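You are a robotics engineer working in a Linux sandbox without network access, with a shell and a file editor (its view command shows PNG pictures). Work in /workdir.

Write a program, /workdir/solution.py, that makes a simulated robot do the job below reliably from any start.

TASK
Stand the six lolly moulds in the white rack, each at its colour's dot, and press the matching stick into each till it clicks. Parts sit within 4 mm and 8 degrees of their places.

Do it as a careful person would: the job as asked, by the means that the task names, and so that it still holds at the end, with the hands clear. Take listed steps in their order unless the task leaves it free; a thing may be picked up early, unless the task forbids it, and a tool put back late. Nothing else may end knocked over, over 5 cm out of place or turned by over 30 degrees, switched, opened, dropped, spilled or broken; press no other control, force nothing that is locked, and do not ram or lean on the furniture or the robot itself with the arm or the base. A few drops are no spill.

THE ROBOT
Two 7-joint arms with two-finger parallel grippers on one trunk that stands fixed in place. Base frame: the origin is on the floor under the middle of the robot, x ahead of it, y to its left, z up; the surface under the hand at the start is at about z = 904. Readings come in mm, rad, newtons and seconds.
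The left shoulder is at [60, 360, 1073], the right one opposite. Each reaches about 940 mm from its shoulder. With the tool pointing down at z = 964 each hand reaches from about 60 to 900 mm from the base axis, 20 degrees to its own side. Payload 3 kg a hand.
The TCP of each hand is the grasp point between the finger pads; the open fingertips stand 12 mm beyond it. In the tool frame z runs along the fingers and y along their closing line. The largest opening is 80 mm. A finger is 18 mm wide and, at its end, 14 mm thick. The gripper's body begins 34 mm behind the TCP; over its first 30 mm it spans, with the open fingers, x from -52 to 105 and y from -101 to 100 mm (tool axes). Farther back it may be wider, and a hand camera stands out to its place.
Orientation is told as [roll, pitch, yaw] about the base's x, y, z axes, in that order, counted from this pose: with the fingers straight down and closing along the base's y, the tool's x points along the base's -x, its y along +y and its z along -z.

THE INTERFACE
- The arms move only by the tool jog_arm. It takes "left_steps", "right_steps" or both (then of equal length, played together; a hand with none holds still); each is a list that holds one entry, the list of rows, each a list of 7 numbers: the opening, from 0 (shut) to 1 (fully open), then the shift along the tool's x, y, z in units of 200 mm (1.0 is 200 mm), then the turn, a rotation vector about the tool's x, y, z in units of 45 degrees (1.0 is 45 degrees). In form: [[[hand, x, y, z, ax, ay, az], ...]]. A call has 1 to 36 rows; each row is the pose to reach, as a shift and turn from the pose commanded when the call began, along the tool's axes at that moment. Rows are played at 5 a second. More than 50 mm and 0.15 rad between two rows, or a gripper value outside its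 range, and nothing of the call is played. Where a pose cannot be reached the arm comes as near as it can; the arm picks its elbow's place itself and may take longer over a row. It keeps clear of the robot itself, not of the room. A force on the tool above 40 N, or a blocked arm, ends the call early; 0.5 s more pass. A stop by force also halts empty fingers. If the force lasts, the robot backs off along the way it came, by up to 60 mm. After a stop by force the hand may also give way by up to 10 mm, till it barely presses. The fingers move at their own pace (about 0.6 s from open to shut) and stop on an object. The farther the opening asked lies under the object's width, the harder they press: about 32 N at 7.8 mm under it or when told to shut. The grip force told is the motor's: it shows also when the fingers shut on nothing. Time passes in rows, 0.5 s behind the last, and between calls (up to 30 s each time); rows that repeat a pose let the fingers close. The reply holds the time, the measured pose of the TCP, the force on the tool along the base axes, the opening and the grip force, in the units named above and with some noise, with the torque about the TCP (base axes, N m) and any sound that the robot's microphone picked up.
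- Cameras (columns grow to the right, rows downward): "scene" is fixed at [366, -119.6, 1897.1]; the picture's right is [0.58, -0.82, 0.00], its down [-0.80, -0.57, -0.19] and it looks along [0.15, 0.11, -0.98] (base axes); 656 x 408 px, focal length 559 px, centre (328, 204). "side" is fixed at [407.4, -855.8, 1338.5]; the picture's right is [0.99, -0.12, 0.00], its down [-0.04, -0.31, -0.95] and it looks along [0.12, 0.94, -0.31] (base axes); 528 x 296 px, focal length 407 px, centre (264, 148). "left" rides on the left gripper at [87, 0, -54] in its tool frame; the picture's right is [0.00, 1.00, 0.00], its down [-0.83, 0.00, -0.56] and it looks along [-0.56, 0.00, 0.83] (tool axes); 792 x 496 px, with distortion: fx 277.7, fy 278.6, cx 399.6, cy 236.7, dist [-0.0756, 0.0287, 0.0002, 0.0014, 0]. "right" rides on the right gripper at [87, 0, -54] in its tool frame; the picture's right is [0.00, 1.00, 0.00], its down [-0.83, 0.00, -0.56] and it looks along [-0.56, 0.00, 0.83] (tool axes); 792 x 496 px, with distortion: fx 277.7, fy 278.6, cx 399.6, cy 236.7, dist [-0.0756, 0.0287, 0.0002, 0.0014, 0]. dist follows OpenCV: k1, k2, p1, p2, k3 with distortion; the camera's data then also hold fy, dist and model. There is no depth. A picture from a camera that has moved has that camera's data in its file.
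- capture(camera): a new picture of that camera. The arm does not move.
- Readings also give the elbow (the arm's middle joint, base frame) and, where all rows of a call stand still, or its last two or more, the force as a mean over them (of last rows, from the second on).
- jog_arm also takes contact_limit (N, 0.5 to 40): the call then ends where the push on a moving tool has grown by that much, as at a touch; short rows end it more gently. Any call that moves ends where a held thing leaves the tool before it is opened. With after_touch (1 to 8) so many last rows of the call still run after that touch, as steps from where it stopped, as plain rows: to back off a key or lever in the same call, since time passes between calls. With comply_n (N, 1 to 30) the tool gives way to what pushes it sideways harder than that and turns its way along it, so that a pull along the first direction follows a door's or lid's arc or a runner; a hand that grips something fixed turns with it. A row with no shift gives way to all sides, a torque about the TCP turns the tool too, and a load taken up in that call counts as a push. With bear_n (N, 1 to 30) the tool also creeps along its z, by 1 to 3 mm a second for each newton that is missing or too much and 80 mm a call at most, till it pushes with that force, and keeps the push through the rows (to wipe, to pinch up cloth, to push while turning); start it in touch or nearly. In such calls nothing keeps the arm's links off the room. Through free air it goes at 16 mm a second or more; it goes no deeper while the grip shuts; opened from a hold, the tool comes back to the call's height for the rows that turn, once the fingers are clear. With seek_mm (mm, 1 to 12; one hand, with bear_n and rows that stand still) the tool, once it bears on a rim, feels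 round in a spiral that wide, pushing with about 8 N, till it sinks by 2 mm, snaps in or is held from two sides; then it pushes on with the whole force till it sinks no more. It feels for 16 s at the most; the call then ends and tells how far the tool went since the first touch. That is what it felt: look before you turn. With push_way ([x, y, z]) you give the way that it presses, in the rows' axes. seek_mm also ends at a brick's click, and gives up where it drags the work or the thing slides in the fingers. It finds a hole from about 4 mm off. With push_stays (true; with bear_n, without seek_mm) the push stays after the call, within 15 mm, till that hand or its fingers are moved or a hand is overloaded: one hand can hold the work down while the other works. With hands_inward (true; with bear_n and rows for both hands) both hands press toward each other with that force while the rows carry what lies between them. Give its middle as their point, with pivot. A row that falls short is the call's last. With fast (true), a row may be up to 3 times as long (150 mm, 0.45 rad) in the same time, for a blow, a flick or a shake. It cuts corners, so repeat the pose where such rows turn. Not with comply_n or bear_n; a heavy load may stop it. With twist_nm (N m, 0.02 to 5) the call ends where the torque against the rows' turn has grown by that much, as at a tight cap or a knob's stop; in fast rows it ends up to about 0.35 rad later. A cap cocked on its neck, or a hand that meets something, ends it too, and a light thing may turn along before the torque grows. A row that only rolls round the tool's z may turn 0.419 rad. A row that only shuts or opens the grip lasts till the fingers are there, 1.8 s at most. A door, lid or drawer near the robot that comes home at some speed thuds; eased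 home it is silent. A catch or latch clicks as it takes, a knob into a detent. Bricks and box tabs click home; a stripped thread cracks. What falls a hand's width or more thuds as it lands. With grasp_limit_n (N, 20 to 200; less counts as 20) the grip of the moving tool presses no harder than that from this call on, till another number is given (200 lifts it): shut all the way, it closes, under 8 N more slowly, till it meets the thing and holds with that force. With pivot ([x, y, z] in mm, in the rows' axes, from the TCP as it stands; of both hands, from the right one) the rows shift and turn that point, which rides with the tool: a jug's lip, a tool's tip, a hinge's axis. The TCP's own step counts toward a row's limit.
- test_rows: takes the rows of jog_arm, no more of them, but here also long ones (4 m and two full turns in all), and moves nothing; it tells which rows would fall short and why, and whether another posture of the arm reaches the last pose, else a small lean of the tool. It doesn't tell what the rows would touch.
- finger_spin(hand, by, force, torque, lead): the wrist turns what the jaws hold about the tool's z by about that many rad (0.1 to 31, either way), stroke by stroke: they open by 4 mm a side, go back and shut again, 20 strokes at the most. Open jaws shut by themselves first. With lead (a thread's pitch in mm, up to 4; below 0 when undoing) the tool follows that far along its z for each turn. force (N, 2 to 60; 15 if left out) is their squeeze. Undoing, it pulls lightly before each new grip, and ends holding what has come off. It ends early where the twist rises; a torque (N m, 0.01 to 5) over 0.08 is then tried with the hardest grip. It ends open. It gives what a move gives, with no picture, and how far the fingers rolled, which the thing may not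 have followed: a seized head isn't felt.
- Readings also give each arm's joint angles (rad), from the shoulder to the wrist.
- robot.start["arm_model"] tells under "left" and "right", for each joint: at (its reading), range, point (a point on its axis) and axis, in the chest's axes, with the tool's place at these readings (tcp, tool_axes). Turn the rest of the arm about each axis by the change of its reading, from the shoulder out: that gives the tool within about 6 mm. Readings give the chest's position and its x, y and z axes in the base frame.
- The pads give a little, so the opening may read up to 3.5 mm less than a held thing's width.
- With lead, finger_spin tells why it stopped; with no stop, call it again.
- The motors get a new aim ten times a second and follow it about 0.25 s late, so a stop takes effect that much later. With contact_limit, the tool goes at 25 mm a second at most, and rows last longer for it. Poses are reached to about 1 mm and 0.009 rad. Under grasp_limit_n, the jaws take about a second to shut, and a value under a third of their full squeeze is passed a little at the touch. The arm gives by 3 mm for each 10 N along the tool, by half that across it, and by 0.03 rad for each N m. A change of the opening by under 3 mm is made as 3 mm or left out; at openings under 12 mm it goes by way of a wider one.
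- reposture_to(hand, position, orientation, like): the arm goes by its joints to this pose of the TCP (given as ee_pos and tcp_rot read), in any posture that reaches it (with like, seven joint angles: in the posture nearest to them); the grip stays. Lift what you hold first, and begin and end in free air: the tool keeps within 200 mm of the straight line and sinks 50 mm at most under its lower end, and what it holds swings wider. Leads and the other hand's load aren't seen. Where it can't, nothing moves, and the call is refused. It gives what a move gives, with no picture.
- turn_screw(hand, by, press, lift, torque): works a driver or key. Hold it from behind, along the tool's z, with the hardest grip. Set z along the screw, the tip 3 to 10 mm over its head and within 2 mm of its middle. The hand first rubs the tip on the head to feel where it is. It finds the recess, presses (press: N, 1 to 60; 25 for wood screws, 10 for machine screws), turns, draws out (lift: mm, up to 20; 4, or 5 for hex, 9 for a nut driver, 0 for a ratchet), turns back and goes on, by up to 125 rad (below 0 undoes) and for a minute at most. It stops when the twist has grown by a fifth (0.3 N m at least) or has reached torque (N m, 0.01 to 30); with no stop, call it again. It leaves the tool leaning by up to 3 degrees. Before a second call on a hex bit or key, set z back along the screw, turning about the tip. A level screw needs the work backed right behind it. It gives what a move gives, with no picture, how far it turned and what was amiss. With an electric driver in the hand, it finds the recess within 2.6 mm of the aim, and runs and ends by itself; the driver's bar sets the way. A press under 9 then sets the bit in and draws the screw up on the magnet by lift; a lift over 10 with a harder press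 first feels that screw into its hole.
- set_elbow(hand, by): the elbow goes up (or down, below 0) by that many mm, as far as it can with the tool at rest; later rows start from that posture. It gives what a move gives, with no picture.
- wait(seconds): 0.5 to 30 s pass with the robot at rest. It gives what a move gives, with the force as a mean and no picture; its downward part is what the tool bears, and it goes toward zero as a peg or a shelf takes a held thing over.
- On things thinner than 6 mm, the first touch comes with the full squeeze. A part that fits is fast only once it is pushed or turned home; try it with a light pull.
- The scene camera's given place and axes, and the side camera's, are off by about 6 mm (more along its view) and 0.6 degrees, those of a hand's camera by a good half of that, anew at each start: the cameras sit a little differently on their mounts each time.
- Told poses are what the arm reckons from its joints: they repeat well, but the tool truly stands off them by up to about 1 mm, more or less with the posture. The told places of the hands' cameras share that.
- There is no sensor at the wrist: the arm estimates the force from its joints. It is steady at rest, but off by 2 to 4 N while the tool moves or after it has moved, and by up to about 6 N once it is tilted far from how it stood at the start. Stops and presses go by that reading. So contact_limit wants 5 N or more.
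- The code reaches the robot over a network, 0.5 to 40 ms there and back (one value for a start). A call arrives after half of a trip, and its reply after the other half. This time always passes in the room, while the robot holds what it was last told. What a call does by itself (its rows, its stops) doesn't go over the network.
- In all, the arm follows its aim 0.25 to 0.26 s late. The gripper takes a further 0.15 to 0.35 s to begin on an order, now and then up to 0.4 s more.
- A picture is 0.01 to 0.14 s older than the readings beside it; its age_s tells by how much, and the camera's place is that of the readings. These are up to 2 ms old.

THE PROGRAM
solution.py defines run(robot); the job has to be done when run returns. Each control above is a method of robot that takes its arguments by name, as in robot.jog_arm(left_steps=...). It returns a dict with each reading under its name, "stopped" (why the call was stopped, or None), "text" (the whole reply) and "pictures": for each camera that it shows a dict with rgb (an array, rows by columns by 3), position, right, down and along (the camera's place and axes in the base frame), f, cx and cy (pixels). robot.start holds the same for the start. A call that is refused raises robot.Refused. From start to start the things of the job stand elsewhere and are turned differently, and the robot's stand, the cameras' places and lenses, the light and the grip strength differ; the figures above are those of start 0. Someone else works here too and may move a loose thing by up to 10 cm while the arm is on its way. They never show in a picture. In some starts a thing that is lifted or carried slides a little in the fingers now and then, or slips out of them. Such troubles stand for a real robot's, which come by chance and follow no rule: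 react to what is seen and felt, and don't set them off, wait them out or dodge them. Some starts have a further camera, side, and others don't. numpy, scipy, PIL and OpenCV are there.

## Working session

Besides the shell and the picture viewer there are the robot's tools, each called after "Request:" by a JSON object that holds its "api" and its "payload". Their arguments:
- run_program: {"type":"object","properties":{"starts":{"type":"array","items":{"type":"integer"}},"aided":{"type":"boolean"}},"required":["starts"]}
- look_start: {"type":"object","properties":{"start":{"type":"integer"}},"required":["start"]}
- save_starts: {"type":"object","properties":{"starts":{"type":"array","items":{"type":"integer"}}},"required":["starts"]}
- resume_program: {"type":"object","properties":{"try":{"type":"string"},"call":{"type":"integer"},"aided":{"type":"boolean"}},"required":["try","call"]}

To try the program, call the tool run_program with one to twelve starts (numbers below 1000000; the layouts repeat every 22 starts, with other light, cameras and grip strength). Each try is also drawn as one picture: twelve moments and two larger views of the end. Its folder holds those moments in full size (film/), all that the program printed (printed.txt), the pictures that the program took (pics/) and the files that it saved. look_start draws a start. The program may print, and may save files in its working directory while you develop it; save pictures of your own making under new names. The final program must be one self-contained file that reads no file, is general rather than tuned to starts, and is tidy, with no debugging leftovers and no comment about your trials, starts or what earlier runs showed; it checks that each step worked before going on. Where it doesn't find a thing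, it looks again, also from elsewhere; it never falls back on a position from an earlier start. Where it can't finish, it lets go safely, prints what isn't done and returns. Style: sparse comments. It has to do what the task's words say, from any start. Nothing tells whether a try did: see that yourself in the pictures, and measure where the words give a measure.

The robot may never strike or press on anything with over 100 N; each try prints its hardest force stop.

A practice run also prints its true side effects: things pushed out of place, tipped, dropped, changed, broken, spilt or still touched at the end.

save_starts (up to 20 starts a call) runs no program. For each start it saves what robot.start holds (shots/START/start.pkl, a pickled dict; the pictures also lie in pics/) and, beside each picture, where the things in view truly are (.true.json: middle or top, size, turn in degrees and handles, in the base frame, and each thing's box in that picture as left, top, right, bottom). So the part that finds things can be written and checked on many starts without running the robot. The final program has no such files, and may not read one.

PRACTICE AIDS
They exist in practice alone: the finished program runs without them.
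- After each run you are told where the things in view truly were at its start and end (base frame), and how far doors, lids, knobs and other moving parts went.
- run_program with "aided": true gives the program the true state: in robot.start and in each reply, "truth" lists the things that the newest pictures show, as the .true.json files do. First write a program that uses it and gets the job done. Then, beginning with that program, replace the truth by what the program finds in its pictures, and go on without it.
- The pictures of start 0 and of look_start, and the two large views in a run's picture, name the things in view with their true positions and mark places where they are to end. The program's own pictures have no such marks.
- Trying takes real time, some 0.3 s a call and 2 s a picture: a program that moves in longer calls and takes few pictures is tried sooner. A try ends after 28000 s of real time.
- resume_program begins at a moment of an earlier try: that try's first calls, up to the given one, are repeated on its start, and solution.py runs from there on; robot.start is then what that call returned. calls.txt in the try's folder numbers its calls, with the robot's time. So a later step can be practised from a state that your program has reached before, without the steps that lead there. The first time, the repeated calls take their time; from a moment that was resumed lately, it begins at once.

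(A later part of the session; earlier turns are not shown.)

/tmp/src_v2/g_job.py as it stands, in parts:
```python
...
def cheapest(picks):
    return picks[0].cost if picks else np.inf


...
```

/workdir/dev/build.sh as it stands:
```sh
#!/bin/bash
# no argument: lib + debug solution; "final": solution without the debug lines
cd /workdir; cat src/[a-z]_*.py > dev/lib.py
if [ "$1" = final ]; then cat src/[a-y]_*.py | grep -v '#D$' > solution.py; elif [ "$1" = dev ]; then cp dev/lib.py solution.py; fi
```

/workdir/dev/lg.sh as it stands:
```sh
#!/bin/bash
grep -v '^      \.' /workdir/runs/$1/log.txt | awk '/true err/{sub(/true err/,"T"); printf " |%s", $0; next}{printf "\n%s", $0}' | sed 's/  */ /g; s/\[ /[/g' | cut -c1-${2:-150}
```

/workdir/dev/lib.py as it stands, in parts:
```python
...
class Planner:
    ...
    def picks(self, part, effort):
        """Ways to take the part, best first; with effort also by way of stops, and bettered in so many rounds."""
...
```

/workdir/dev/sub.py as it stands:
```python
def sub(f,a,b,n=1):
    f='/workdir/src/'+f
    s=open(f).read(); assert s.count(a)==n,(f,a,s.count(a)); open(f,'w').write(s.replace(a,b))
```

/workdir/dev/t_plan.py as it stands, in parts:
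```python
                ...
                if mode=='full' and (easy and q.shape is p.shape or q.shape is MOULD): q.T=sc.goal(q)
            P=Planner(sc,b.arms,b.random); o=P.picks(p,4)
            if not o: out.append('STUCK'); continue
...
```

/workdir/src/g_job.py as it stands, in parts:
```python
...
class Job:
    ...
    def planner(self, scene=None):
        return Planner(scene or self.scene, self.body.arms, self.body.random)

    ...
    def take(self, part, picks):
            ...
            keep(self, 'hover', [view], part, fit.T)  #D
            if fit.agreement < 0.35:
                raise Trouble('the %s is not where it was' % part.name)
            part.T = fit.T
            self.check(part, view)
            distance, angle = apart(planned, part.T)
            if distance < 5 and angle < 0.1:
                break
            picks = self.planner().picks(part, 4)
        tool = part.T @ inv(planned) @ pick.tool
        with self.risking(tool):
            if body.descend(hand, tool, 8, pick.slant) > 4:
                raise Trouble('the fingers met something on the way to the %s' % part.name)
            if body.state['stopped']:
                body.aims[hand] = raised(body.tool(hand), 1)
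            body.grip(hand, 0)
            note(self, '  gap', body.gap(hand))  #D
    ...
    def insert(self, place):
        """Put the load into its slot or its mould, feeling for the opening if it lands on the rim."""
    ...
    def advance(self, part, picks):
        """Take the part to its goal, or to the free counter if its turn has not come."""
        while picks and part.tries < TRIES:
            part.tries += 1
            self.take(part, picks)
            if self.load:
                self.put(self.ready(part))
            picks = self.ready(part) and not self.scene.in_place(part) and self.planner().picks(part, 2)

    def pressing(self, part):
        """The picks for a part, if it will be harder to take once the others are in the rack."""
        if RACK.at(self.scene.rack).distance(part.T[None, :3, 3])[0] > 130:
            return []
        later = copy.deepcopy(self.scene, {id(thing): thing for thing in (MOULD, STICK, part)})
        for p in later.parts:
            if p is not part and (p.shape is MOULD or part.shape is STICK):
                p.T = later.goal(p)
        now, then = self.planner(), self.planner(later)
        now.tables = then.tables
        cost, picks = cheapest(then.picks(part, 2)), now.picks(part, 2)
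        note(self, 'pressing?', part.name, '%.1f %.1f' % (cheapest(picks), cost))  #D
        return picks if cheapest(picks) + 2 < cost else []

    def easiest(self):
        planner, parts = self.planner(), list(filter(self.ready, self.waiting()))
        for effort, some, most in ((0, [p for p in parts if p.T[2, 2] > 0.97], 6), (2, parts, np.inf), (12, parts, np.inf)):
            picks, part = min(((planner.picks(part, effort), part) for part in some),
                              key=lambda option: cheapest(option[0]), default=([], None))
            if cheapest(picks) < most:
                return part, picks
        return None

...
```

```bash
cd /workdir && python3 - <<'E'
import sys; sys.path.insert(0,'dev')
from sub import sub
sub('g_job.py', "picks = self.planner().picks(part, 4)", "picks = self.planner().picks(part, 30)")
sub('g_job.py', "self.planner().picks(part, 2)", "self.planner().picks(part, 10)")
sub('g_job.py', "cheapest(then.picks(part, 2)), now.picks(part, 2)", "cheapest(then.picks(part, 20)), now.picks(part, 20)")
sub('g_job.py', "(2, parts, np.inf), (12, parts, np.inf)", "(5, parts, 18), (40, parts, np.inf)")
E
bash dev/build.sh && sed -i 's/P.picks(p,4)/P.picks(p,20)/' dev/t_plan.py && (OMP_NUM_THREADS=1 timeout 560 python3 dev/t_plan.py 0 1 2 3 4 5 6 7 8 9 > /tmp/p1.txt 2>&1 & OMP_NUM_THREADS=1 timeout 560 python3 dev/t_plan.py 10 11 12 14 15 16 17 18 19 20 21 > /tmp/p2.txt 2>&1; wait); cat /tmp/p1.txt /tmp/p2.txt
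```

```text
0 yellow mould 8 l tilt 5 yaw -166 [  0   9 -28] w39  cl 11 | 8 l tilt 7 yaw -166 [  0   8 -28] w39  cl 12
0 red stick 15 l tilt 17 yaw -170 [-1 21  5] w4 [5 2] cl 11 | 15 l tilt 17 yaw 9 [-3 21  5] w4 [ 5 -2] cl 10
0 orange stick 15 r tilt 24 yaw -4 [20 17  5] w4 [  5 -10] cl 5 | 16 r tilt 11 yaw 13 [-12  21   5] w4 [-11   4] cl 5
1 orange mould 8 | 8 r tilt 17 yaw 73 [ 0 11  2] w39 [15 -1] cl 11
1 yellow mould 19 l tilt 32 yaw -125 [  0  15 -35] w39 [-5  7] cl 3 | 19 l tilt 33 yaw -126 [  0  15 -36] w39 [-5  5] cl 2
1 orange stick 8 r tilt 14 yaw -0 [10  0 44] w12 [20  5] cl 10 | 17 l tilt 35 yaw -86 [23 14  5] w4 [ 16 -15] cl 9
2 red stick 15 r tilt 18 yaw -178 [-11  21   5] w4 [ 2 -3] cl 8 | 16 l tilt 15 yaw -1 [-1 21  5] w4 [6 1] cl 7
2 orange stick 15 l tilt 14 yaw 53 [-2 20  5] w4 [ 2 -3] cl 4 | 17 r tilt 6 yaw -150 [10 20  5] w4 [24 19] cl 7
2 green stick 11 r tilt 12 yaw 176 [ 0 22  5] w4  cl 12 | 12 l tilt 13 yaw -5 [ 1 22  5] w4 [1 1] cl 10
4 orange mould 8 | 8 r tilt 7 yaw -66 [  0   8 -28] w39  cl 12
4 yellow mould 9 l tilt 19 yaw -162 [  0  10 -29] w39  cl 10 | 9 l tilt 19 yaw -162 [  0  10 -29] w39  cl 10
4 red stick 14 r tilt 16 yaw -11 [12 21  5] w4 [-4 -2] cl 11 | 17 r tilt 11 yaw 4 [-10  20   5] w4 [-17   5] cl 9
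5 orange mould 10 r tilt 8 yaw 68 [  3   0 -13] w23 [28  2] cl 11 | 10 r tilt 22 yaw 71 [11  0  3] w23 [24  4] cl 11
5 yellow mould STUCK | STUCK
5 red stick 14 r tilt 13 yaw -1 [ 0 22  5] w4  cl 12 | 15 r tilt 14 yaw -6 [ 9 22  5] w4 [5 1] cl 10
5 orange stick 9 r tilt 27 yaw 38 [  0   2 -34] w11  cl 12 | 10 l tilt 26 yaw -142 [  0   2 -35] w11  cl 12
6 orange stick 15 r tilt 14 yaw -152 [-12  21   5] w4  cl 4 | 17 l tilt 14 yaw -152 [-13  21   5] w4  cl 3
6 green stick 14 l tilt 13 yaw 179 [ 2 21  5] w4 [13  3] cl 7 | 15 l tilt 13 yaw -2 [ 4 21  5] w4 [14 -5] cl 9
7 yellow mould 8 r tilt 31 yaw 108 [13  0 21] w23 [ 4 22] cl 11 | 10 r tilt 36 yaw 92 [ 2  0 22] w23 [18 23] cl 9
7 orange stick 15 l tilt 18 yaw 176 [13 21  5] w4 [-2  4] cl 4 | 15 l tilt 17 yaw -4 [11 21  5] w4 [-2 -4] cl 4
7 yellow stick 9 r tilt 8 yaw 56 [ 0  9 21] w18 [-2  0] cl 9 | 6
7 green stick 11 l tilt 16 yaw -6 [13 21  5] w4 [-2 -2] cl 11 | 13 l tilt 15 yaw 1 [ 1 22  5] w4 [-9 -1] cl 9
8 orange stick 13 r tilt 17 yaw 45 [10 21  5] w4 [-15   1] cl 9 | 14 r tilt 18 yaw 44 [10 21  5] w4 [-13   1] cl 9
9 orange mould 11 r tilt 13 yaw -91 [ 0 14  6] w39 [ 20 -11] cl 9 | 12 r tilt 12 yaw 75 [ 0 13  2] w39 [33  0] cl 10
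9 red stick 14 r tilt 14 yaw -12 [10 22  5] w4 [-1 -2] cl 11 | 16 r tilt 13 yaw -7 [-11  21   5] w4 [-5  1] cl 7
9 orange stick 14 r tilt 5 yaw 52 [-1 22  5] w4 [2 6] cl 7 | 18 r tilt 12 yaw 25 [ 9 21  5] w4 [26 14] cl 5
9 green stick 5 | 12 r tilt 25 yaw 36 [22 16  5] w4 [-1  0] cl 12
10 orange stick 12 r tilt 29 yaw 20 [  0   3 -38] w11 [-4  8] cl 8 | 13 r tilt 30 yaw -163 [  0   2 -36] w11 [ -1 -10] cl 9
11 yellow mould 14 r tilt 33 yaw 180 [ 0 16 18] w39 [0 8] cl 6 | 13 r tilt 32 yaw 179 [ 0 15 19] w39 [ 1 10] cl 9
11 purple mould 8 r tilt 17 yaw -166 [  0   9 -28] w39  cl 11 | 8 r tilt 16 yaw -166 [  0   9 -28] w39  cl 11
11 orange stick 5 | 9 r tilt 19 yaw 109 [ 0 12 25] w18 [0 7] cl 11
12 orange mould 9 r tilt 18 yaw -97 [ 13   0 -11] w23 [ 10 -11] cl 10 | 9 r tilt 19 yaw -96 [ 12   0 -12] w23 [  9 -12] cl 10
12 orange stick 16 r tilt 30 yaw 142 [  0   0 -38] w3  cl 11 | 14 r tilt 12 yaw 64 [22 16  5] w4 [-13   9] cl 11
14 green stick 12 l tilt 18 yaw -174 [-15  21   5] w4 [-1 -4] cl 10 | 13 l tilt 13 yaw -1 [ 0 21  5] w4 [6 1] cl 8
15 orange stick 12 l tilt 4 yaw -3 [-13  20   5] w4 [-11  -9] cl 11 | 15 r tilt 11 yaw -2 [-2 21  5] w4 [-10  -7] cl 8
16 purple mould 5 | 8 l tilt 15 yaw -176 [  0   8 -28] w39  cl 12
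16 red stick 16 l tilt 13 yaw -167 [ 0 22  5] w4 [1 1] cl 7 | 16 l tilt 13 yaw 13 [ 0 22  5] w4 [ 1 -1] cl 6
16 blue stick 12 r tilt 15 yaw 5 [ 2 21  5] w4 [7 0] cl 9 | 13 l tilt 14 yaw 6 [ 0 21  5] w4 [6 1] cl 9
17 yellow mould 14 l tilt 9 yaw 164 [ 0 13  6] w39 [25  3] cl 10 | 13 l tilt 13 yaw 167 [ 0 15  6] w39 [23  7] cl 11
17 orange stick 29 r tilt 8 yaw 85 [-23  20   5] w4 [-15  12] cl 2 | 28 r tilt 6 yaw 86 [-24  19   5] w4 [-17  13] cl 2
18 red stick 16 l tilt 19 yaw -174 [-14  20   5] w4 [11 -3] cl 11 | 18 l tilt 13 yaw -2 [-1 21  5] w4 [20 -1] cl 9
19 orange mould 9 r tilt 36 yaw 123 [  0  14 -30] w39 [-10  10] cl 9 | 12 r tilt 22 yaw 75 [ 0 12  4] w39 [ 33 -12] cl 11
19 yellow mould 8 r tilt 57 yaw -100 [ 0 15 22] w39 [ 1 -4] cl 10 | 9 r tilt 38 yaw 83 [ 0 14 23] w39 [-4 13] cl 9
19 yellow stick 11 r tilt 23 yaw -91 [ 0 22  5] w4 [-1  0] cl 12 | 11 r tilt 22 yaw -92 [ 0 22  5] w4  cl 12
19 green stick 12 r tilt 7 yaw -1 [-11  19   5] w4 [-5 -5] cl 11 | 14 r tilt 10 yaw -5 [ 9 22  5] w4 [-1 -2] cl 7
20 yellow stick 12 l tilt 44 yaw 168 [ 24 -14   5] w4 [-2 -4] cl 12 | 12 l tilt 34 yaw -16 [ 22 -16   5] w4 [0 1] cl 12
20 purple stick 11 l tilt 15 yaw -7 [12 21  5] w4 [-5 -3] cl 11 | 13 l tilt 14 yaw 1 [-1 21  5] w4 [-13  -2] cl 9
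21 orange mould 9 r tilt 8 yaw -86 [  0  10 -11] w39 [ 1 -1] cl 10 | 7
21 orange stick 12 l tilt 40 yaw -134 [24 15  5] w4 [-3  5] cl 12 | 12 r tilt 29 yaw 47 [22 16  5] w4 [-2 -2] cl 12
21 yellow stick 5 | 13 r tilt 42 yaw 118 [ 23 -16   5] w4 [ 2 -2] cl 12
```

```bash
cd /workdir && bash dev/build.sh dev && cp -r src /tmp/src_v3
```

```text
(no output)
```

Request:
{"api": "run_program", "payload": {"starts": [28,30,31,34,36,23,33,39], "aided": true}}

```text
start 28: the program ran to its end; ended at 1711 s after 795 calls; force stops 0; side effects: none; picture: runs/014_start28/film.png
truly, at the start (base frame, mm): red lolly mould middle [713.0, -122.0, 954.0], turned -90.0 degrees; orange lolly mould middle [718.0, -313.0, 944.0], turned 178.0 degrees; yellow lolly mould middle [713.0, 40.0, 954.0], turned -90.0 degrees; green lolly mould middle [713.0, -176.0, 954.0], turned -90.0 degrees; blue lolly mould middle [713.0, -68.0, 954.0], turned -90.0 degrees; purple lolly mould middle [713.0, -14.0, 954.0], turned -90.0 degrees; red lolly stick middle [484.0, -176.0, 965.0], turned -90.0 degrees; orange lolly stick middle [530.0, 28.0, 929.0], turned -151.0 degrees; yellow lolly stick middle [421.0, -323.0, 919.0], turned -26.0 degrees; green lolly stick middle [529.0, -39.0, 929.0], turned -167.0 degrees; blue lolly stick middle [484.0, -122.0, 965.0], turned -90.0 degrees; purple lolly stick middle [484.0, -68.0, 965.0], turned -90.0 degrees; toaster lever middle [611.0, 230.0, 1030.0], slid to -0.0 (shut 0.0, open 76.0); toaster browning dial middle [502.0, 200.0, 942.0], turned to 100.0 degrees (shut 0.0, open 250.0); toaster cancel button middle [505.0, 260.0, 942.0], slid to -0.0 (shut 0.0, open 2.0); toaster middle [642.0, 230.0, 999.0],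 turned -90.0 degrees
truly, at the end (base frame, mm): red lolly mould middle [604.0, 37.0, 961.0], turned -90.0 degrees; orange lolly mould middle [674.0, -129.0, 924.0], turned -177.0 degrees; yellow lolly mould middle [603.0, -71.0, 961.0], turned -90.0 degrees; green lolly mould middle [603.0, -125.0, 961.0], turned 90.0 degrees; blue lolly mould middle [602.0, -181.0, 961.0], turned -90.0 degrees; purple lolly mould middle [603.0, -234.0, 961.0], turned -90.0 degrees; red lolly stick middle [604.0, 36.0, 998.0], turned -90.0 degrees; orange lolly stick middle [530.0, 28.0, 929.0], turned -151.0 degrees; yellow lolly stick middle [603.0, -71.0, 998.0], turned 90.0 degrees; green lolly stick middle [603.0, -126.0, 998.0], turned 89.0 degrees; blue lolly stick middle [602.0, -180.0, 998.0], turned -90.0 degrees; purple lolly stick middle [603.0, -234.0, 998.0], turned -90.0 degrees; kitchen scale tare button middle [469.0, -476.0, 923.0], slid to -0.0 (shut 0.0, open 2.0); kettle lid middle [621.0, 505.0, 1119.0], turned to -0.0 degrees (shut 0.0, open 82.0); kettle switch middle [523.0, 453.0, 942.0], turned to 0.0 degrees (shut 0.0, open 14.0); mug middle [505.0, -600.0, 951.0], turned -110.0 degrees
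truly, parts that move: toaster lever slides from 0 (shut) to 76 (open) mm: -0 at the start, -0 to -0 on the way, -0 at the end; toaster browning dial turns from 0 (shut) to 250 (open) degrees: 100 at the start, 100 to 100 on the way, 100 at the end; toaster cancel button slides from 0 (shut) to 2 (open) mm: -0 at the start, -0 to -0 on the way, -0 at the end; dial turns from 0 (shut) to 355 (open) degrees: 0 at the start, 0 to 0 on the way, 0 at the end; kitchen scale tare button slides from 0 (shut) to 2 (open) mm: -0 at the start, -0 to -0 on the way, -0 at the end; kettle lid turns from 0 (shut) to 82 (open) degrees: -0 at the start, -0 to -0 on the way, -0 at the end; kettle switch turns from 0 (shut) to 14 (open) degrees: 0 at the start, 0 to 0 on the way, 0 at the end
109 TROUBLE the right hand did not arrive: stopped in row 9 (right hand): the held thing left the tool; the commanded pose is now the measured one
Not done: orange mould, orange stick.
sim 1711 real 3230 cpu 537

start 30: the program ran to its end; ended at 419 s after 218 calls; force stops 0; side effects: none; picture: runs/014_start30/film.png
truly, at the start (base frame, mm): red lolly mould middle [671.0, -116.0, 954.0], turned 85.0 degrees; orange lolly mould middle [679.0, -230.0, 954.0], turned -105.0 degrees; yellow lolly mould middle [668.0, 42.0, 954.0], turned -92.0 degrees; green lolly mould middle [713.0, -176.0, 954.0], turned -90.0 degrees; blue lolly mould middle [713.0, -68.0, 954.0], turned -90.0 degrees; purple lolly mould middle [713.0, -14.0, 954.0], turned -90.0 degrees; red lolly stick middle [484.0, -176.0, 965.0], turned -90.0 degrees; orange lolly stick middle [510.0, 108.0, 919.0], turned -150.0 degrees; yellow lolly stick middle [441.0, -262.0, 951.0], turned -178.0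 degrees; green lolly stick middle [484.0, -14.0, 965.0], turned -90.0 degrees; blue lolly stick middle [484.0, -122.0, 965.0], turned -90.0 degrees; purple lolly stick middle [484.0, -68.0, 965.0], turned -90.0 degrees; toaster browning dial middle [502.0, 200.0, 942.0], turned to 100.0 degrees (shut 0.0, open 250.0); kitchen scale tare button middle [469.0, -476.0, 923.0], slid to -0.0 (shut 0.0, open 2.0); kitchen scale middle [560.0, -430.0, 913.0], turned -96.0 degrees; toaster cancel button middle [505.0, 260.0, 942.0], slid to -0.0 (shut 0.0, open 2.0)
truly, at the end (base frame, mm): red lolly mould middle [605.0, 38.0, 961.0], turned 90.0 degrees; orange lolly mould middle [605.0, -16.0, 961.0], turned -90.0 degrees; yellow lolly mould middle [605.0, -68.0, 961.0], turned -89.0 degrees; green lolly mould middle [605.0, -123.0, 961.0], turned -90.0 degrees; blue lolly mould middle [603.0, -177.0, 961.0], turned -90.0 degrees; purple lolly mould middle [604.0, -230.0, 961.0], turned -90.0 degrees; red lolly stick middle [605.0, 38.0, 998.0], turned -90.0 degrees; orange lolly stick middle [605.0, -16.0, 998.0], turned 90.0 degrees; yellow lolly stick middle [605.0, -68.0, 998.0], turned 90.0 degrees; green lolly stick middle [605.0, -122.0, 999.0], turned -90.0 degrees; blue lolly stick middle [603.0, -177.0, 998.0], turned -90.0 degrees; purple lolly stick middle [604.0, -230.0, 998.0], turned -90.0 degrees; kitchen scale tare button middle [469.0, -476.0, 923.0], slid to -0.0 (shut 0.0, open 2.0); kettle lid middle [621.0, 505.0, 1119.0], turned to -0.0 degrees (shut 0.0, open 82.0); kettle switch middle [523.0, 453.0, 942.0], turned to 0.0 degrees (shut 0.0, open 14.0); mug middle [505.0, -600.0, 951.0], turned -110.0 degrees
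truly, parts that move: toaster browning dial turns from 0 (shut) to 250 (open) degrees: 100 at the start, 100 to 100 on the way, 100 at the end; kitchen scale tare button slides from 0 (shut) to 2 (open) mm: -0 at the start, -0 to -0 on the way, -0 at the end; toaster cancel button slides from 0 (shut) to 2 (open) mm: -0 at the start, -0 to -0 on the way, -0 at the end; toaster lever slides from 0 (shut) to 76 (open) mm: -0 at the start, -0 to -0 on the way, -0 at the end; dial turns from 0 (shut) to 355 (open) degrees: 0 at the start, 0 to 0 on the way, 0 at the end; kettle lid turns from 0 (shut) to 82 (open) degrees: -0 at the start, -0 to -0 on the way, -0 at the end; kettle switch turns from 0 (shut) to 14 (open) degrees: 0 at the start, 0 to 0 on the way, 0 at the end; top drawer slides from 0 (shut) to 475 (open) mm: 0 at the start, 0 to 0 on the way, 0 at the end
All six moulds stand in the rack with their sticks in.
sim 418 real 869 cpu 71

start 31: the program ran to its end; ended at 882 s after 398 calls; force stops 0; side effects: none; picture: runs/014_start31/film.png
truly, at the start (base frame, mm): red lolly mould middle [763.0, -22.0, 954.0], turned -90.0 degrees; orange lolly mould middle [769.0, -231.0, 914.0], turned -161.0 degrees; yellow lolly mould middle [763.0, 140.0, 954.0], turned -90.0 degrees; green lolly mould middle [724.0, -76.0, 954.0], turned 88.0 degrees; blue lolly mould middle [763.0, 32.0, 954.0], turned -90.0 degrees; purple lolly mould middle [763.0, 86.0, 954.0], turned -90.0 degrees; red lolly stick middle [585.0, -118.0, 929.0], turned -13.0 degrees; orange lolly stick middle [571.0, 189.0, 929.0], turned 54.0 degrees; yellow lolly stick middle [444.0, -132.0, 919.0], turned -81.0 degrees; green lolly stick middle [372.0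, 145.0, 927.0], turned 129.0 degrees; blue lolly stick middle [534.0, -22.0, 965.0], turned -90.0 degrees; purple lolly stick middle [534.0, 32.0, 965.0], turned -90.0 degrees; toaster lever middle [661.0, 330.0, 1030.0], slid to -0.0 (shut 0.0, open 76.0); toaster middle [692.0, 330.0, 999.0], turned -90.0 degrees; toaster browning dial middle [552.0, 300.0, 942.0], turned to 100.0 degrees (shut 0.0, open 250.0); toaster cancel button middle [555.0, 360.0, 942.0], slid to -0.0 (shut 0.0, open 2.0)
truly, at the end (base frame, mm): red lolly mould middle [652.0, 140.0, 961.0], turned 90.0 degrees; orange lolly mould middle [653.0, 85.0, 961.0], turned -90.0 degrees; yellow lolly mould middle [653.0, 32.0, 961.0], turned -90.0 degrees; green lolly mould middle [653.0, -23.0, 961.0], turned 90.0 degrees; blue lolly mould middle [655.0, -77.0, 961.0], turned -90.0 degrees; purple lolly mould middle [654.0, -131.0, 961.0], turned -90.0 degrees; red lolly stick middle [652.0, 140.0, 998.0], turned 90.0 degrees; orange lolly stick middle [653.0, 84.0, 998.0], turned 90.0 degrees; yellow lolly stick middle [653.0, 32.0, 998.0], turned 89.0 degrees; green lolly stick middle [653.0, -23.0, 998.0], turned -90.0 degrees; blue lolly stick middle [654.0, -78.0, 998.0], turned -90.0 degrees; purple lolly stick middle [654.0, -132.0, 998.0], turned -90.0 degrees; kitchen scale tare button middle [519.0, -376.0, 923.0], slid to -0.0 (shut 0.0, open 2.0); mug middle [555.0, -500.0, 951.0], turned -110.0 degrees; toaster cancel button middle [555.0, 360.0, 942.0], slid to -0.0 (shut 0.0, open 2.0); toaster browning dial middle [552.0, 300.0, 942.0], turned to 100.0 degrees (shut 0.0, open 250.0)
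truly, parts that move: toaster lever slides from 0 (shut) to 76 (open) mm: -0 at the start, -0 to -0 on the way, -0 at the end; toaster browning dial turns from 0 (shut) to 250 (open) degrees: 100 at the start, 100 to 100 on the way, 100 at the end; toaster cancel button slides from 0 (shut) to 2 (open) mm: -0 at the start, -0 to -0 on the way, -0 at the end; dial turns from 0 (shut) to 355 (open) degrees: 0 at the start, 0 to 0 on the way, 0 at the end; kitchen scale tare button slides from 0 (shut) to 2 (open) mm: -0 at the start, -0 to -0 on the way, -0 at the end; kettle switch turns from 0 (shut) to 14 (open) degrees: 0 at the start, 0 to 0 on the way, 0 at the end
228 TROUBLE the left hand did not arrive: stopped in row 18 (left hand): the held thing left the tool; the commanded pose is now the measured one
619 TROUBLE the right hand did not arrive: stopped in row 13 (right hand): the held thing left the tool; the commanded pose is now the measured one
683 TROUBLE the right hand did not arrive: stopped in row 5 (right hand): the held thing left the tool; the commanded pose is now the measured one
All six moulds stand in the rack with their sticks in.
sim 881 real 1742 cpu 243

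start 34: the program ran to its end; ended at 870 s after 401 calls; force stops 0; side effects: none; picture: runs/014_start34/film.png
truly, at the start (base frame, mm): red lolly mould middle [713.0, -172.0, 954.0], turned -90.0 degrees; orange lolly mould middle [729.0, -384.0, 922.0], turned 94.0 degrees; yellow lolly mould middle [713.0, -10.0, 954.0], turned -90.0 degrees; green lolly mould middle [668.0, -264.0, 954.0], turned -90.0 degrees; blue lolly mould middle [713.0, -118.0, 954.0], turned -90.0 degrees; purple lolly mould middle [713.0, -64.0, 954.0], turned -90.0 degrees; red lolly stick middle [484.0, -226.0, 965.0], turned -90.0 degrees; orange lolly stick middle [464.0, 100.0, 927.0], turned 141.0 degrees; yellow lolly stick middle [494.0, -362.0, 927.0], turned -93.0 degrees; green lolly stick middle [484.0, -64.0, 965.0], turned -90.0 degrees; blue lolly stick middle [484.0, -172.0, 965.0], turned -90.0 degrees; purple lolly stick middle [484.0, -118.0, 965.0], turned -90.0 degrees; toaster lever middle [611.0, 180.0, 1030.0], slid to -0.0 (shut 0.0, open 76.0); toaster middle [642.0, 180.0, 999.0], turned -90.0 degrees; toaster browning dial middle [502.0, 150.0, 942.0], turned to 100.0 degrees (shut 0.0, open 250.0); toaster cancel button middle [505.0, 210.0, 942.0], slid to -0.0 (shut 0.0, open 2.0)
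truly, at the end (base frame, mm): red lolly mould middle [606.0, -11.0, 961.0], turned -90.0 degrees; orange lolly mould middle [606.0, -65.0, 961.0], turned 90.0 degrees; yellow lolly mould middle [606.0, -118.0, 961.0], turned -90.0 degrees; green lolly mould middle [605.0, -173.0, 961.0], turned -90.0 degrees; blue lolly mould middle [605.0, -226.0, 961.0], turned -90.0 degrees; purple lolly mould middle [605.0, -280.0, 961.0], turned -90.0 degrees; red lolly stick middle [606.0, -10.0, 998.0], turned -90.0 degrees; orange lolly stick middle [606.0, -64.0, 998.0], turned 90.0 degrees; yellow lolly stick middle [606.0, -118.0, 998.0], turned 90.0 degrees; green lolly stick middle [605.0, -172.0, 998.0], turned -90.0 degrees; blue lolly stick middle [605.0, -225.0, 998.0], turned -91.0 degrees; purple lolly stick middle [605.0, -279.0, 998.0], turned -90.0 degrees; kettle lid middle [621.0, 455.0, 1119.0], turned to -0.0 degrees (shut 0.0, open 82.0); kitchen scale tare button middle [469.0, -526.0, 923.0], slid to -0.0 (shut 0.0, open 2.0); kettle switch middle [523.0, 403.0, 942.0], turned to 0.0 degrees (shut 0.0, open 14.0); kettle middle [620.0, 427.0, 1018.0], turned -90.0 degrees
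truly, parts that move: toaster lever slides from 0 (shut) to 76 (open) mm: -0 at the start, -0 to -0 on the way, -0 at the end; toaster browning dial turns from 0 (shut) to 250 (open) degrees: 100 at the start, 100 to 100 on the way, 100 at the end; toaster cancel button slides from 0 (shut) to 2 (open) mm: -0 at the start, -0 to -0 on the way, -0 at the end; kitchen scale tare button slides from 0 (shut) to 2 (open) mm: -0 at the start, -0 to -0 on the way, -0 at the end; dial turns from 0 (shut) to 355 (open) degrees: 0 at the start, 0 to 0 on the way, 0 at the end; kettle lid turns from 0 (shut) to 82 (open) degrees: -0 at the start, -0 to -0 on the way, -0 at the end; kettle switch turns from 0 (shut) to 14 (open) degrees: 0 at the start, 0 to 0 on the way, 0 at the end; top drawer slides from 0 (shut) to 475 (open) mm: 0 at the start, 0 to 0 on the way, 0 at the end
206 TROUBLE the left hand did not arrive: None
416 TROUBLE there is no free way with the yellow stick
All six moulds stand in the rack with their sticks in.
sim 870 real 1753 cpu 217

start 36: the program ran to its end; ended at 559 s after 302 calls; force stops 0; side effects: none; picture: runs/014_start36/film.png
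truly, at the start (base frame, mm): red lolly mould middle [713.0, -122.0, 954.0], turned -90.0 degrees; orange lolly mould middle [713.0, -230.0, 954.0], turned -90.0 degrees; yellow lolly mould middle [713.0, 40.0, 954.0], turned -90.0 degrees; green lolly mould middle [669.0, -197.0, 954.0], turned -77.0 degrees; blue lolly mould middle [713.0, -68.0, 954.0], turned -90.0 degrees; purple lolly mould middle [713.0, -14.0, 954.0], turned -90.0 degrees; red lolly stick middle [484.0, -176.0, 965.0], turned -90.0 degrees; orange lolly stick middle [484.0, 40.0, 965.0], turned -90.0 degrees; yellow lolly stick middle [491.0, -292.0, 951.0], turned 97.0 degrees; green lolly stick middle [527.0, -20.0, 929.0], turned -175.0 degrees; blue lolly stick middle [484.0, -122.0, 965.0], turned -90.0 degrees; purple lolly stick middle [484.0, -68.0, 965.0], turned -90.0 degrees; toaster lever middle [611.0, 230.0, 1030.0], slid to -0.0 (shut 0.0, open 76.0); toaster browning dial middle [502.0, 200.0, 942.0], turned to 100.0 degrees (shut 0.0, open 250.0); toaster middle [642.0, 230.0, 999.0], turned -90.0 degrees; toaster cancel button middle [505.0, 260.0, 942.0], slid to -0.0 (shut 0.0, open 2.0)
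truly, at the end (base frame, mm): red lolly mould middle [604.0, 40.0, 961.0], turned -90.0 degrees; orange lolly mould middle [604.0, -15.0, 961.0], turned 90.0 degrees; yellow lolly mould middle [604.0, -69.0, 961.0], turned -90.0 degrees; green lolly mould middle [604.0, -123.0, 961.0], turned -90.0 degrees; blue lolly mould middle [605.0, -177.0, 961.0], turned -90.0 degrees; purple lolly mould middle [605.0, -230.0, 961.0], turned -90.0 degrees; red lolly stick middle [604.0, 39.0, 998.0], turned -91.0 degrees; orange lolly stick middle [604.0, -14.0, 998.0], turned -90.0 degrees; yellow lolly stick middle [604.0, -68.0, 998.0], turned -90.0 degrees; green lolly stick middle [330.0, -94.0, 919.0], turned -60.0 degrees; blue lolly stick middle [605.0, -177.0, 998.0], turned -90.0 degrees; purple lolly stick middle [605.0, -231.0, 998.0], turned -91.0 degrees; kitchen scale tare button middle [469.0, -476.0, 923.0], slid to -0.0 (shut 0.0, open 2.0); kettle lid middle [621.0, 505.0, 1119.0], turned to -0.0 degrees (shut 0.0, open 82.0); kettle switch middle [523.0, 453.0, 942.0], turned to 0.0 degrees (shut 0.0, open 14.0); mug middle [505.0, -600.0, 951.0], turned -110.0 degrees
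truly, parts that move: toaster lever slides from 0 (shut) to 76 (open) mm: -0 at the start, -0 to -0 on the way, -0 at the end; toaster browning dial turns from 0 (shut) to 250 (open) degrees: 100 at the start, 100 to 100 on the way, 100 at the end; toaster cancel button slides from 0 (shut) to 2 (open) mm: -0 at the start, -0 to -0 on the way, -0 at the end; dial turns from 0 (shut) to 355 (open) degrees: 0 at the start, 0 to 0 on the way, 0 at the end; kitchen scale tare button slides from 0 (shut) to 2 (open) mm: -0 at the start, -0 to -0 on the way, -0 at the end; kettle lid turns from 0 (shut) to 82 (open) degrees: -0 at the start, -0 to -0 on the way, -0 at the end; kettle switch turns from 0 (shut) to 14 (open) degrees: 0 at the start, 0 to 0 on the way, 0 at the end
Not done: green stick.
sim 559 real 1160 cpu 115

start 23: the program ran to its end; ended at 787 s after 362 calls; force stops 0; side effects: none; picture: runs/014_start23/film.png
truly, at the start (base frame, mm): red lolly mould middle [763.0, -122.0, 954.0], turned -90.0 degrees; orange lolly mould middle [770.0, -336.0, 914.0], turned -1.0 degrees; yellow lolly mould middle [830.0, 114.0, 914.0], turned -42.0 degrees; green lolly mould middle [763.0, -176.0, 954.0], turned -90.0 degrees; blue lolly mould middle [763.0, -68.0, 954.0], turned -90.0 degrees; purple lolly mould middle [723.0, -1.0, 954.0], turned -79.0 degrees; red lolly stick middle [534.0, -176.0, 965.0], turned -90.0 degrees; orange lolly stick middle [538.0, 121.0, 927.0], turned -159.0 degrees; yellow lolly stick middle [534.0, -230.0, 965.0], turned -90.0 degrees; green lolly stick middle [534.0, -14.0, 965.0], turned -90.0 degrees; blue lolly stick middle [534.0, -122.0, 965.0], turned -90.0 degrees; purple lolly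 stick middle [534.0, -68.0, 965.0], turned -90.0 degrees; toaster lever middle [661.0, 230.0, 1030.0], slid to -0.0 (shut 0.0, open 76.0); toaster browning dial middle [552.0, 200.0, 942.0], turned to 100.0 degrees (shut 0.0, open 250.0); toaster cancel button middle [555.0, 260.0, 942.0], slid to -0.0 (shut 0.0, open 2.0); toaster middle [692.0, 230.0, 999.0], turned -90.0 degrees
truly, at the end (base frame, mm): red lolly mould middle [655.0, 39.0, 961.0], turned -90.0 degrees; orange lolly mould middle [655.0, -14.0, 961.0], turned 90.0 degrees; yellow lolly mould middle [654.0, -68.0, 961.0], turned -90.0 degrees; green lolly mould middle [655.0, -122.0, 961.0], turned 90.0 degrees; blue lolly mould middle [655.0, -177.0, 961.0], turned -90.0 degrees; purple lolly mould middle [654.0, -229.0, 961.0], turned -90.0 degrees; red lolly stick middle [655.0, 40.0, 998.0], turned -90.0 degrees; orange lolly stick middle [381.0, -96.0, 927.0], turned -30.0 degrees; yellow lolly stick middle [654.0, -68.0, 999.0], turned -90.0 degrees; green lolly stick middle [655.0, -122.0, 998.0], turned -90.0 degrees; blue lolly stick middle [655.0, -176.0, 998.0], turned -90.0 degrees; purple lolly stick middle [654.0, -230.0, 998.0], turned -90.0 degrees; kitchen scale tare button middle [519.0, -476.0, 923.0], slid to -0.0 (shut 0.0, open 2.0); kettle switch middle [573.0, 453.0, 942.0], turned to 0.0 degrees (shut 0.0, open 14.0); mug middle [555.0, -600.0, 951.0], turned -110.0 degrees; toaster cancel button middle [555.0, 260.0, 942.0], slid to -0.0 (shut 0.0, open 2.0)
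truly, parts that move: toaster lever slides from 0 (shut) to 76 (open) mm: -0 at the start, -0 to -0 on the way, -0 at the end; toaster browning dial turns from 0 (shut) to 250 (open) degrees: 100 at the start, 100 to 100 on the way, 100 at the end; toaster cancel button slides from 0 (shut) to 2 (open) mm: -0 at the start, -0 to -0 on the way, -0 at the end; kitchen scale tare button slides from 0 (shut) to 2 (open) mm: -0 at the start, -0 to -0 on the way, -0 at the end; kettle switch turns from 0 (shut) to 14 (open) degrees: 0 at the start, 0 to 0 on the way, 0 at the end; dial turns from 0 (shut) to 355 (open) degrees: 0 at the start, 0 to 0 on the way, 0 at the end; kettle lid turns from 0 (shut) to 82 (open) degrees: -0 at the start, -0 to -0 on the way, -0 at the end
Not done: orange stick.
sim 787 real 1595 cpu 201

start 33: the program ran to its end; ended at 655 s after 295 calls; force stops 0; side effects: none; picture: runs/014_start33/film.png
truly, at the start (base frame, mm): red lolly mould middle [763.0, -122.0, 954.0], turned -90.0 degrees; orange lolly mould middle [763.0, -230.0, 954.0], turned -90.0 degrees; yellow lolly mould middle [836.0, 57.0, 914.0], turned -92.0 degrees; green lolly mould middle [763.0, -176.0, 954.0], turned -90.0 degrees; blue lolly mould middle [763.0, -68.0, 954.0], turned -90.0 degrees; purple lolly mould middle [847.0, -20.0, 914.0], turned 103.0 degrees; red lolly stick middle [534.0, -176.0, 965.0], turned -90.0 degrees; orange lolly stick middle [433.0, -3.0, 919.0], turned 17.0 degrees; yellow lolly stick middle [534.0, -230.0, 965.0], turned -90.0 degrees; green lolly stick middle [534.0, -14.0, 965.0], turned -90.0 degrees; blue lolly stick middle [534.0, -122.0, 965.0], turned -90.0 degrees; purple lolly stick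 middle [534.0, -68.0, 965.0], turned -90.0 degrees; toaster lever middle [661.0, 230.0, 1030.0], slid to -0.0 (shut 0.0, open 76.0); toaster browning dial middle [552.0, 200.0, 942.0], turned to 100.0 degrees (shut 0.0, open 250.0); toaster cancel button middle [555.0, 260.0, 942.0], slid to -0.0 (shut 0.0, open 2.0); toaster middle [692.0, 230.0, 999.0], turned -90.0 degrees
truly, at the end (base frame, mm): red lolly mould middle [653.0, 38.0, 961.0], turned -90.0 degrees; orange lolly mould middle [654.0, -17.0, 961.0], turned 90.0 degrees; yellow lolly mould middle [653.0, -71.0, 961.0], turned 90.0 degrees; green lolly mould middle [655.0, -125.0, 961.0], turned 91.0 degrees; blue lolly mould middle [655.0, -179.0, 961.0], turned -89.0 degrees; purple lolly mould middle [655.0, -233.0, 961.0], turned -89.0 degrees; red lolly stick middle [653.0, 37.0, 998.0], turned -90.0 degrees; orange lolly stick middle [654.0, -17.0, 998.0], turned -89.0 degrees; yellow lolly stick middle [653.0, -72.0, 998.0], turned -89.0 degrees; green lolly stick middle [655.0, -126.0, 998.0], turned -90.0 degrees; blue lolly stick middle [655.0, -179.0, 998.0], turned -89.0 degrees; purple lolly stick middle [656.0, -233.0, 999.0], turned -89.0 degrees; kitchen scale tare button middle [519.0, -476.0, 923.0], slid to -0.0 (shut 0.0, open 2.0); kettle switch middle [573.0, 453.0, 942.0], turned to 0.0 degrees (shut 0.0, open 14.0); kettle lid middle [671.0, 505.0, 1119.0], turned to -0.0 degrees (shut 0.0, open 82.0); mug middle [555.0, -600.0, 951.0], turned -110.0 degrees
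truly, parts that move: toaster lever slides from 0 (shut) to 76 (open) mm: -0 at the start, -0 to -0 on the way, -0 at the end; toaster browning dial turns from 0 (shut) to 250 (open) degrees: 100 at the start, 100 to 100 on the way, 100 at the end; toaster cancel button slides from 0 (shut) to 2 (open) mm: -0 at the start, -0 to -0 on the way, -0 at the end; kitchen scale tare button slides from 0 (shut) to 2 (open) mm: -0 at the start, -0 to -0 on the way, -0 at the end; kettle switch turns from 0 (shut) to 14 (open) degrees: 0 at the start, 0 to 0 on the way, 0 at the end; kettle lid turns from 0 (shut) to 82 (open) degrees: -0 at the start, -0 to -0 on the way, -0 at the end; dial turns from 0 (shut) to 355 (open) degrees: 0 at the start, 0 to 0 on the way, 0 at the end
325 TROUBLE the fingers met something on the way to the yellow mould
328 TROUBLE the right hand did not arrive: None
331 TROUBLE the right hand did not arrive: None
333 TROUBLE the right hand did not arrive: None
336 TROUBLE the right hand did not arrive: None
338 TROUBLE the right hand did not arrive: None
All six moulds stand in the rack with their sticks in.
sim 654 real 1296 cpu 151

start 39: the program ran to its end; ended at 814 s after 389 calls; force stops 0; side effects: none; picture: runs/014_start39/film.png
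truly, at the start (base frame, mm): red lolly mould middle [763.0, -22.0, 954.0], turned -90.0 degrees; orange lolly mould middle [771.0, -207.0, 944.0], turned 148.0 degrees; yellow lolly mould middle [833.0, 178.0, 914.0], turned 98.0 degrees; green lolly mould middle [763.0, -76.0, 954.0], turned -90.0 degrees; blue lolly mould middle [763.0, 32.0, 954.0], turned -90.0 degrees; purple lolly mould middle [719.0, 47.0, 954.0], turned -92.0 degrees; red lolly stick middle [534.0, -76.0, 965.0], turned -90.0 degrees; orange lolly stick middle [627.0, 221.0, 919.0], turned 71.0 degrees; yellow lolly stick middle [494.0, -177.0, 951.0], turned -106.0 degrees; green lolly stick middle [379.0, 212.0, 919.0], turned 85.0 degrees; blue lolly stick middle [534.0, -22.0, 965.0], turned -90.0 degrees; purple lolly stick middle [534.0, 32.0, 965.0], turned -90.0 degrees; toaster lever middle [661.0, 330.0, 1030.0], slid to -0.0 (shut 0.0, open 76.0); toaster middle [692.0, 330.0, 999.0], turned -90.0 degrees; toaster browning dial middle [552.0, 300.0, 942.0], turned to 100.0 degrees (shut 0.0, open 250.0); toaster cancel button middle [555.0, 360.0, 942.0], slid to -0.0 (shut 0.0, open 2.0)
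truly, at the end (base frame, mm): red lolly mould middle [655.0, 139.0, 961.0], turned -90.0 degrees; orange lolly mould middle [654.0, 85.0, 961.0], turned -90.0 degrees; yellow lolly mould middle [652.0, 31.0, 961.0], turned 90.0 degrees; green lolly mould middle [652.0, -23.0, 961.0], turned 90.0 degrees; blue lolly mould middle [651.0, -76.0, 961.0], turned -90.0 degrees; purple lolly mould middle [651.0, -130.0, 961.0], turned 90.0 degrees; red lolly stick middle [655.0, 139.0, 998.0], turned -90.0 degrees; orange lolly stick middle [654.0, 84.0, 998.0], turned 89.0 degrees; yellow lolly stick middle [652.0, 30.0, 998.0], turned -90.0 degrees; green lolly stick middle [652.0, -23.0, 998.0], turned 89.0 degrees; blue lolly stick middle [652.0, -76.0, 999.0], turned -90.0 degrees; purple lolly stick middle [651.0, -131.0, 998.0], turned -90.0 degrees; kitchen scale tare button middle [519.0, -376.0, 923.0], slid to -0.0 (shut 0.0, open 2.0); mug middle [555.0, -500.0, 951.0], turned -110.0 degrees; toaster cancel button middle [555.0, 360.0, 942.0], slid to -0.0 (shut 0.0, open 2.0); toaster browning dial middle [552.0, 300.0, 942.0], turned to 100.0 degrees (shut 0.0, open 250.0)
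truly, parts that move: toaster lever slides from 0 (shut) to 76 (open) mm: -0 at the start, -0 to -0 on the way, -0 at the end; toaster browning dial turns from 0 (shut) to 250 (open) degrees: 100 at the start, 100 to 100 on the way, 100 at the end; toaster cancel button slides from 0 (shut) to 2 (open) mm: -0 at the start, -0 to -0 on the way, -0 at the end; dial turns from 0 (shut) to 355 (open) degrees: 0 at the start, 0 to 0 on the way, 0 at the end; kitchen scale tare button slides from 0 (shut) to 2 (open) mm: -0 at the start, -0 to -0 on the way, -0 at the end; kettle lid turns from 0 (shut) to 82 (open) degrees: -0 at the start, -0 to -0 on the way, -0 at the end; kettle switch turns from 0 (shut) to 14 (open) degrees: 0 at the start, 0 to 0 on the way, 0 at the end
492 TROUBLE the green stick is not where it was
535 TROUBLE the green stick is not where it was
576 TROUBLE the green stick is not where it was
621 TROUBLE the green stick is not where it was
666 TROUBLE the green stick is not where it was
714 TROUBLE the green stick is not where it was
All six moulds stand in the rack with their sticks in.
sim 814 real 1518 cpu 118
```

```bash
cd /workdir; bash dev/lg.sh 014_start28 170 | grep -n -i -A6 'orange mould\|TROUBLE' | head -90
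```

```text
19:101 take orange mould right cost 0.2 tilt 15 yaw -2 [0. 0. 30.] w 23.0 op 35
20-101 hover 0.82 114 [2. -0.8 0.4 0.1 0.4 0.4] | T [2.1 1.1 -0.3] tilt 0/0
21-105 gap 22.0
22-107 hand 0.75 143 [0.3 -0. -0.5 -0.1 0.1 -0. ] | T [1.5 1. 0.4] tilt 0/0
23:109 TROUBLE the right hand did not arrive: stopped in row 9 (right hand): the held thing left the tool; the commanded pose is now the measured one
24-140 survey [604.3 -94.4 913.7] []
25:140 pressing? orange mould inf inf
26-140 pressing? orange stick 16.4 17.0
27-140 pressing? green stick 14.5 15.0
28-180 take yellow mould left cost 0.2 tilt 15 yaw -90 [0. 0. 30.] w 23.0 op 35
29-180 hover 0.71 84 [0.8 -0.7 0.1 0.1 0.1 1.6] | T [0.9 -0.2 -0.3] tilt 0/0
30-183 gap 22.3
31-185 hand 0.63 112 [-0.1 -0. 0.2 0. 0.2 0.1] | T [-0.1 -0.5 -0.6] tilt 0/0
--
56:320 pressing? orange mould inf inf
57-320 pressing? orange stick 16.2 16.8
58-320 pressing? green stick 14.7 14.0
59-381 survey [604.4 -94.9 913.7] []
60:381 pressing? orange mould inf inf
61-381 pressing? orange stick 16.5 17.1
62-381 pressing? green stick 14.5 14.0
63-444 survey [604.2 -94.7 913.7] []
64:444 pressing? orange mould inf inf
65-444 pressing? orange stick 16.5 17.4
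66-444 pressing? green stick 14.5 14.0
67-507 survey [604.3 -94.8 913.7] []
68:507 pressing? orange mould inf inf
69-507 pressing? orange stick 16.1 16.6
70-507 pressing? green stick 14.4 14.3
71-569 survey [604.4 -94.7 913.7] []
72-569 pressing? orange stick 16.1 16.8
73-569 pressing? green stick 14.3 14.2
74-590 take purple stick right cost 0.0 tilt 0 yaw 90 [0. 0. 28.] w 12.0 op 24
```

```bash
cd /workdir && bash dev/lg.sh 014_start36 170 | tail -75
```

```text
282 take red stick right cost 0.0 tilt 0 yaw 90 [0. 0. 28.] w 12.0 op 24
282 hover 0.81 70 [0.1 0.3 -0.1 -0.1 -0.3 -0.3] | T [-0.7 0.8 0.2] tilt 0/0
286 gap 11.6
288 hand 0.78 72 [0.1 -0.1 0.8 0.1 -0.1 -0. ] | T [-0.7 0.6 -0.3] tilt 0/0
291 put goal cost 0.0 tilt 0 yaw 90 [603.5 40.2 998.4]
291 hand 0.78 66 [0.1 0. 0.1 -0.1 0. -0. ] | T [-0.5 1.3 0.1] tilt 0/0
296 press -0.6 [0.4, 0.1, 4.4] True
305 take yellow stick right cost 0.0 tilt 0 yaw -83 [0. 0. 36.] w 12.0 op 24
305 hover 0.75 69 [0.4 -0.9 -0. 0. -0.4 0.5] | T [-0.5 -0.3 0.3] tilt 0/1
309 gap 11.6
310 hand 0.78 69 [0.2 0.2 1.1 -0.1 -0.1 0. ] | T [-0.6 0.7 1. ] tilt 0/1
320 put goal cost 0.0 tilt 0 yaw 90 [602.8 -67.9 998.4]
320 hand 0.81 61 [-0.5 -0.1 0.7 -0. -0.1 -0. ] | T [-0.7 1.2 -0.5] tilt 0/0
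325 press -0.8 [-1.2, 1.2, 5.1] True
338 take green stick left cost 13.5 tilt 13 yaw 0 [3.4 -21.3 5.3] w 3.9 op 19
338 hover 0.75 74 [0.2 0.3 -0. 0. -0. -0.1] | T [0.4 1. 1. ] tilt 102/102
343 gap 4.0
345 hand 0.75 125 [1.1 0.4 0.1 -0.8 0.6 1.5] | T [0.6 0.6 0.2] tilt 103/102
358 put stop cost 6.6 tilt 13 yaw 121 [329.5 -94.2 920.1]
358 hand 0.75 139 [-0.4 -0.2 0.3 0.3 -0. -0.6] | T [0.6 0.6 -0.2] tilt 102/102
371 take green stick left cost 7.2 tilt 3 yaw -150 [0. -7. 27.] w 18.0 op 30
371 hover 0.76 140 [-0.1 -0.6 -0.3 0. -0.3 0.2] | T [0.4 0.2 0.9] tilt 102/102
375 gap 18.0
376 hand 0.65 177 [-0.4 0.8 0.5 0.2 -0. 1.1] | T [0.7 -0.7 -0. ] tilt 102/102
380 put stop cost 6.6 tilt 3 yaw -149 [329.5 -94.2 920.1]
380 hand 0.65 177 [0. -0. 0.2 0. 0.1 0.1] | T [0. -0.4 0.3] tilt 102/101
389 take green stick left cost 7.2 tilt 3 yaw -150 [0. -7. 27.] w 18.0 op 30
389 hover 0.77 142 [0.2 -0.3 -0.3 0.1 -0.2 0.1] | T [0.7 -0.5 0.8] tilt 102/102
393 gap 17.8
394 hand 0.68 177 [-0.4 -0. 0.4 -0. -0.4 -0.1] | T [0.2 -0.5 0.2] tilt 102/101
398 put stop cost 6.6 tilt 3 yaw -150 [329.5 -94.2 920.1]
398 hand 0.69 177 [-0.1 0. -0. 0. -0.2 -0. ] | T [0.6 0. 0.4] tilt 102/101
407 take green stick left cost 7.2 tilt 3 yaw -150 [0. -7. 27.] w 18.0 op 30
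407 hover 0.76 140 [-0.2 0. -0.3 0. -0.2 -0.3] | T [0.3 -0.2 0.8] tilt 102/102
411 gap 18.0
412 hand 0.59 168 [-3. -0.3 2.8 -0.2 -0.4 -0.3] | T [1.9 0.7 -0.2] tilt 102/98
416 put stop cost 6.6 tilt 3 yaw -150 [329.5 -94.2 920.1]
416 hand 0.63 166 [-0.9 0.5 0.7 -0.1 -0.6 0.5] | T [1.7 0.5 0.2] tilt 102/99
425 take green stick left cost 7.2 tilt 3 yaw -150 [0. -7. 27.] w 18.0 op 30
425 hover 0.74 139 [-1.4 -0.7 -0.2 0. -0.3 0. ] | T [0.1 0.1 0.9] tilt 102/102
429 gap 18.0
431 hand 0.66 179 [-0. -0.7 0.1 -0.2 0. -1.1] | T [0.5 -0.1 -0.2] tilt 102/102
434 put stop cost 6.6 tilt 3 yaw -151 [329.5 -94.2 920.1]
434 hand 0.68 179 [-0. 0. -0. -0. -0. -0.1] | T [1. 0. 0.3] tilt 102/101
443 take green stick left cost 7.2 tilt 3 yaw -150 [0. -7. 27.] w 18.0 op 30
443 hover 0.75 140 [-0.5 0.5 -0.3 0.1 -0.3 -0.3] | T [-0. 0.3 0.8] tilt 102/102
447 gap 18.0
448 hand 0.68 176 [-0. 0.1 0.4 0.1 -0.2 0.1] | T [0. 0.3 0.1] tilt 102/101
451 put stop cost 6.6 tilt 3 yaw -150 [329.5 -94.2 920.1]
451 hand 0.68 176 [-0.1 0. 0.1 0.1 -0.1 -0. ] | T [0.5 -0.5 0.4] tilt 102/101
460 take green stick left cost 7.2 tilt 3 yaw -150 [0. -7. 27.] w 18.0 op 30
460 hover 0.74 141 [0.1 0.2 -0.3 0.1 -0.2 0.1] | T [0.6 0. 0.8] tilt 102/102
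463 gap 18.0
465 hand 0.68 177 [-0.1 0. 0.3 0.1 -0.2 -0. ] | T [0.6 -0.3 0. ] tilt 102/101
468 put stop cost 6.6 tilt 3 yaw -150 [329.5 -94.2 920.1]
468 hand 0.69 176 [-0. 0. 0. 0.1 -0.1 -0. ] | T [0.4 -0.4 -0.3] tilt 102/101
476 take green stick left cost 7.2 tilt 3 yaw -150 [0. -7. 27.] w 18.0 op 30
476 hover 0.72 143 [0.7 0.3 -0.3 0.1 -0.2 0.3] | T [0.2 0.1 0.8] tilt 102/102
479 gap 17.8
481 hand 0.63 177 [-0.2 0.1 0.7 0.1 -0. 0.1] | T [0.6 0.2 -0.2] tilt 102/102
484 put stop cost 6.6 tilt 3 yaw -150 [329.5 -94.2 920.1]
484 hand 0.65 176 [-0. -0. 0.1 0.1 -0. -0. ] | T [0.3 0.3 0.3] tilt 102/102
493 take green stick left cost 7.2 tilt 3 yaw -150 [0. -7. 27.] w 18.0 op 30
493 hover 0.77 143 [1. -0.1 -0.3 0.1 -0.1 -0. ] | T [0.5 -0.3 0.8] tilt 102/102
496 gap 18.0
498 hand 0.72 180 [0.5 0. 0.7 0.2 -0.5 0. ] | T [0.1 0.5 -0.1] tilt 102/102
501 put stop cost 6.6 tilt 3 yaw -150 [329.5 -94.2 920.1]
501 hand 0.72 179 [-0.1 0. 0.1 0.1 -0.1 -0. ] | T [0.2 -0.4 0.6] tilt 102/102
509 take green stick left cost 7.2 tilt 3 yaw -150 [0. -7. 27.] w 18.0 op 30
509 hover 0.75 141 [0. 0.3 -0.3 0. -0.2 -0. ] | T [0.5 0.1 0.8] tilt 102/102
512 gap 18.0
514 hand 0.68 176 [-0.5 -0.8 -0.3 -0.3 0.3 -1.1] | T [0.4 -0.4 0.2] tilt 102/102
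517 put stop cost 6.6 tilt 3 yaw -151 [329.5 -94.2 920.1]
517 hand 0.68 176 [0. 0. -0. -0. 0.1 -0.1] | T [0.9 -0. -0.1] tilt 102/102
555 survey [603.7 -95.1 914.4] []
```

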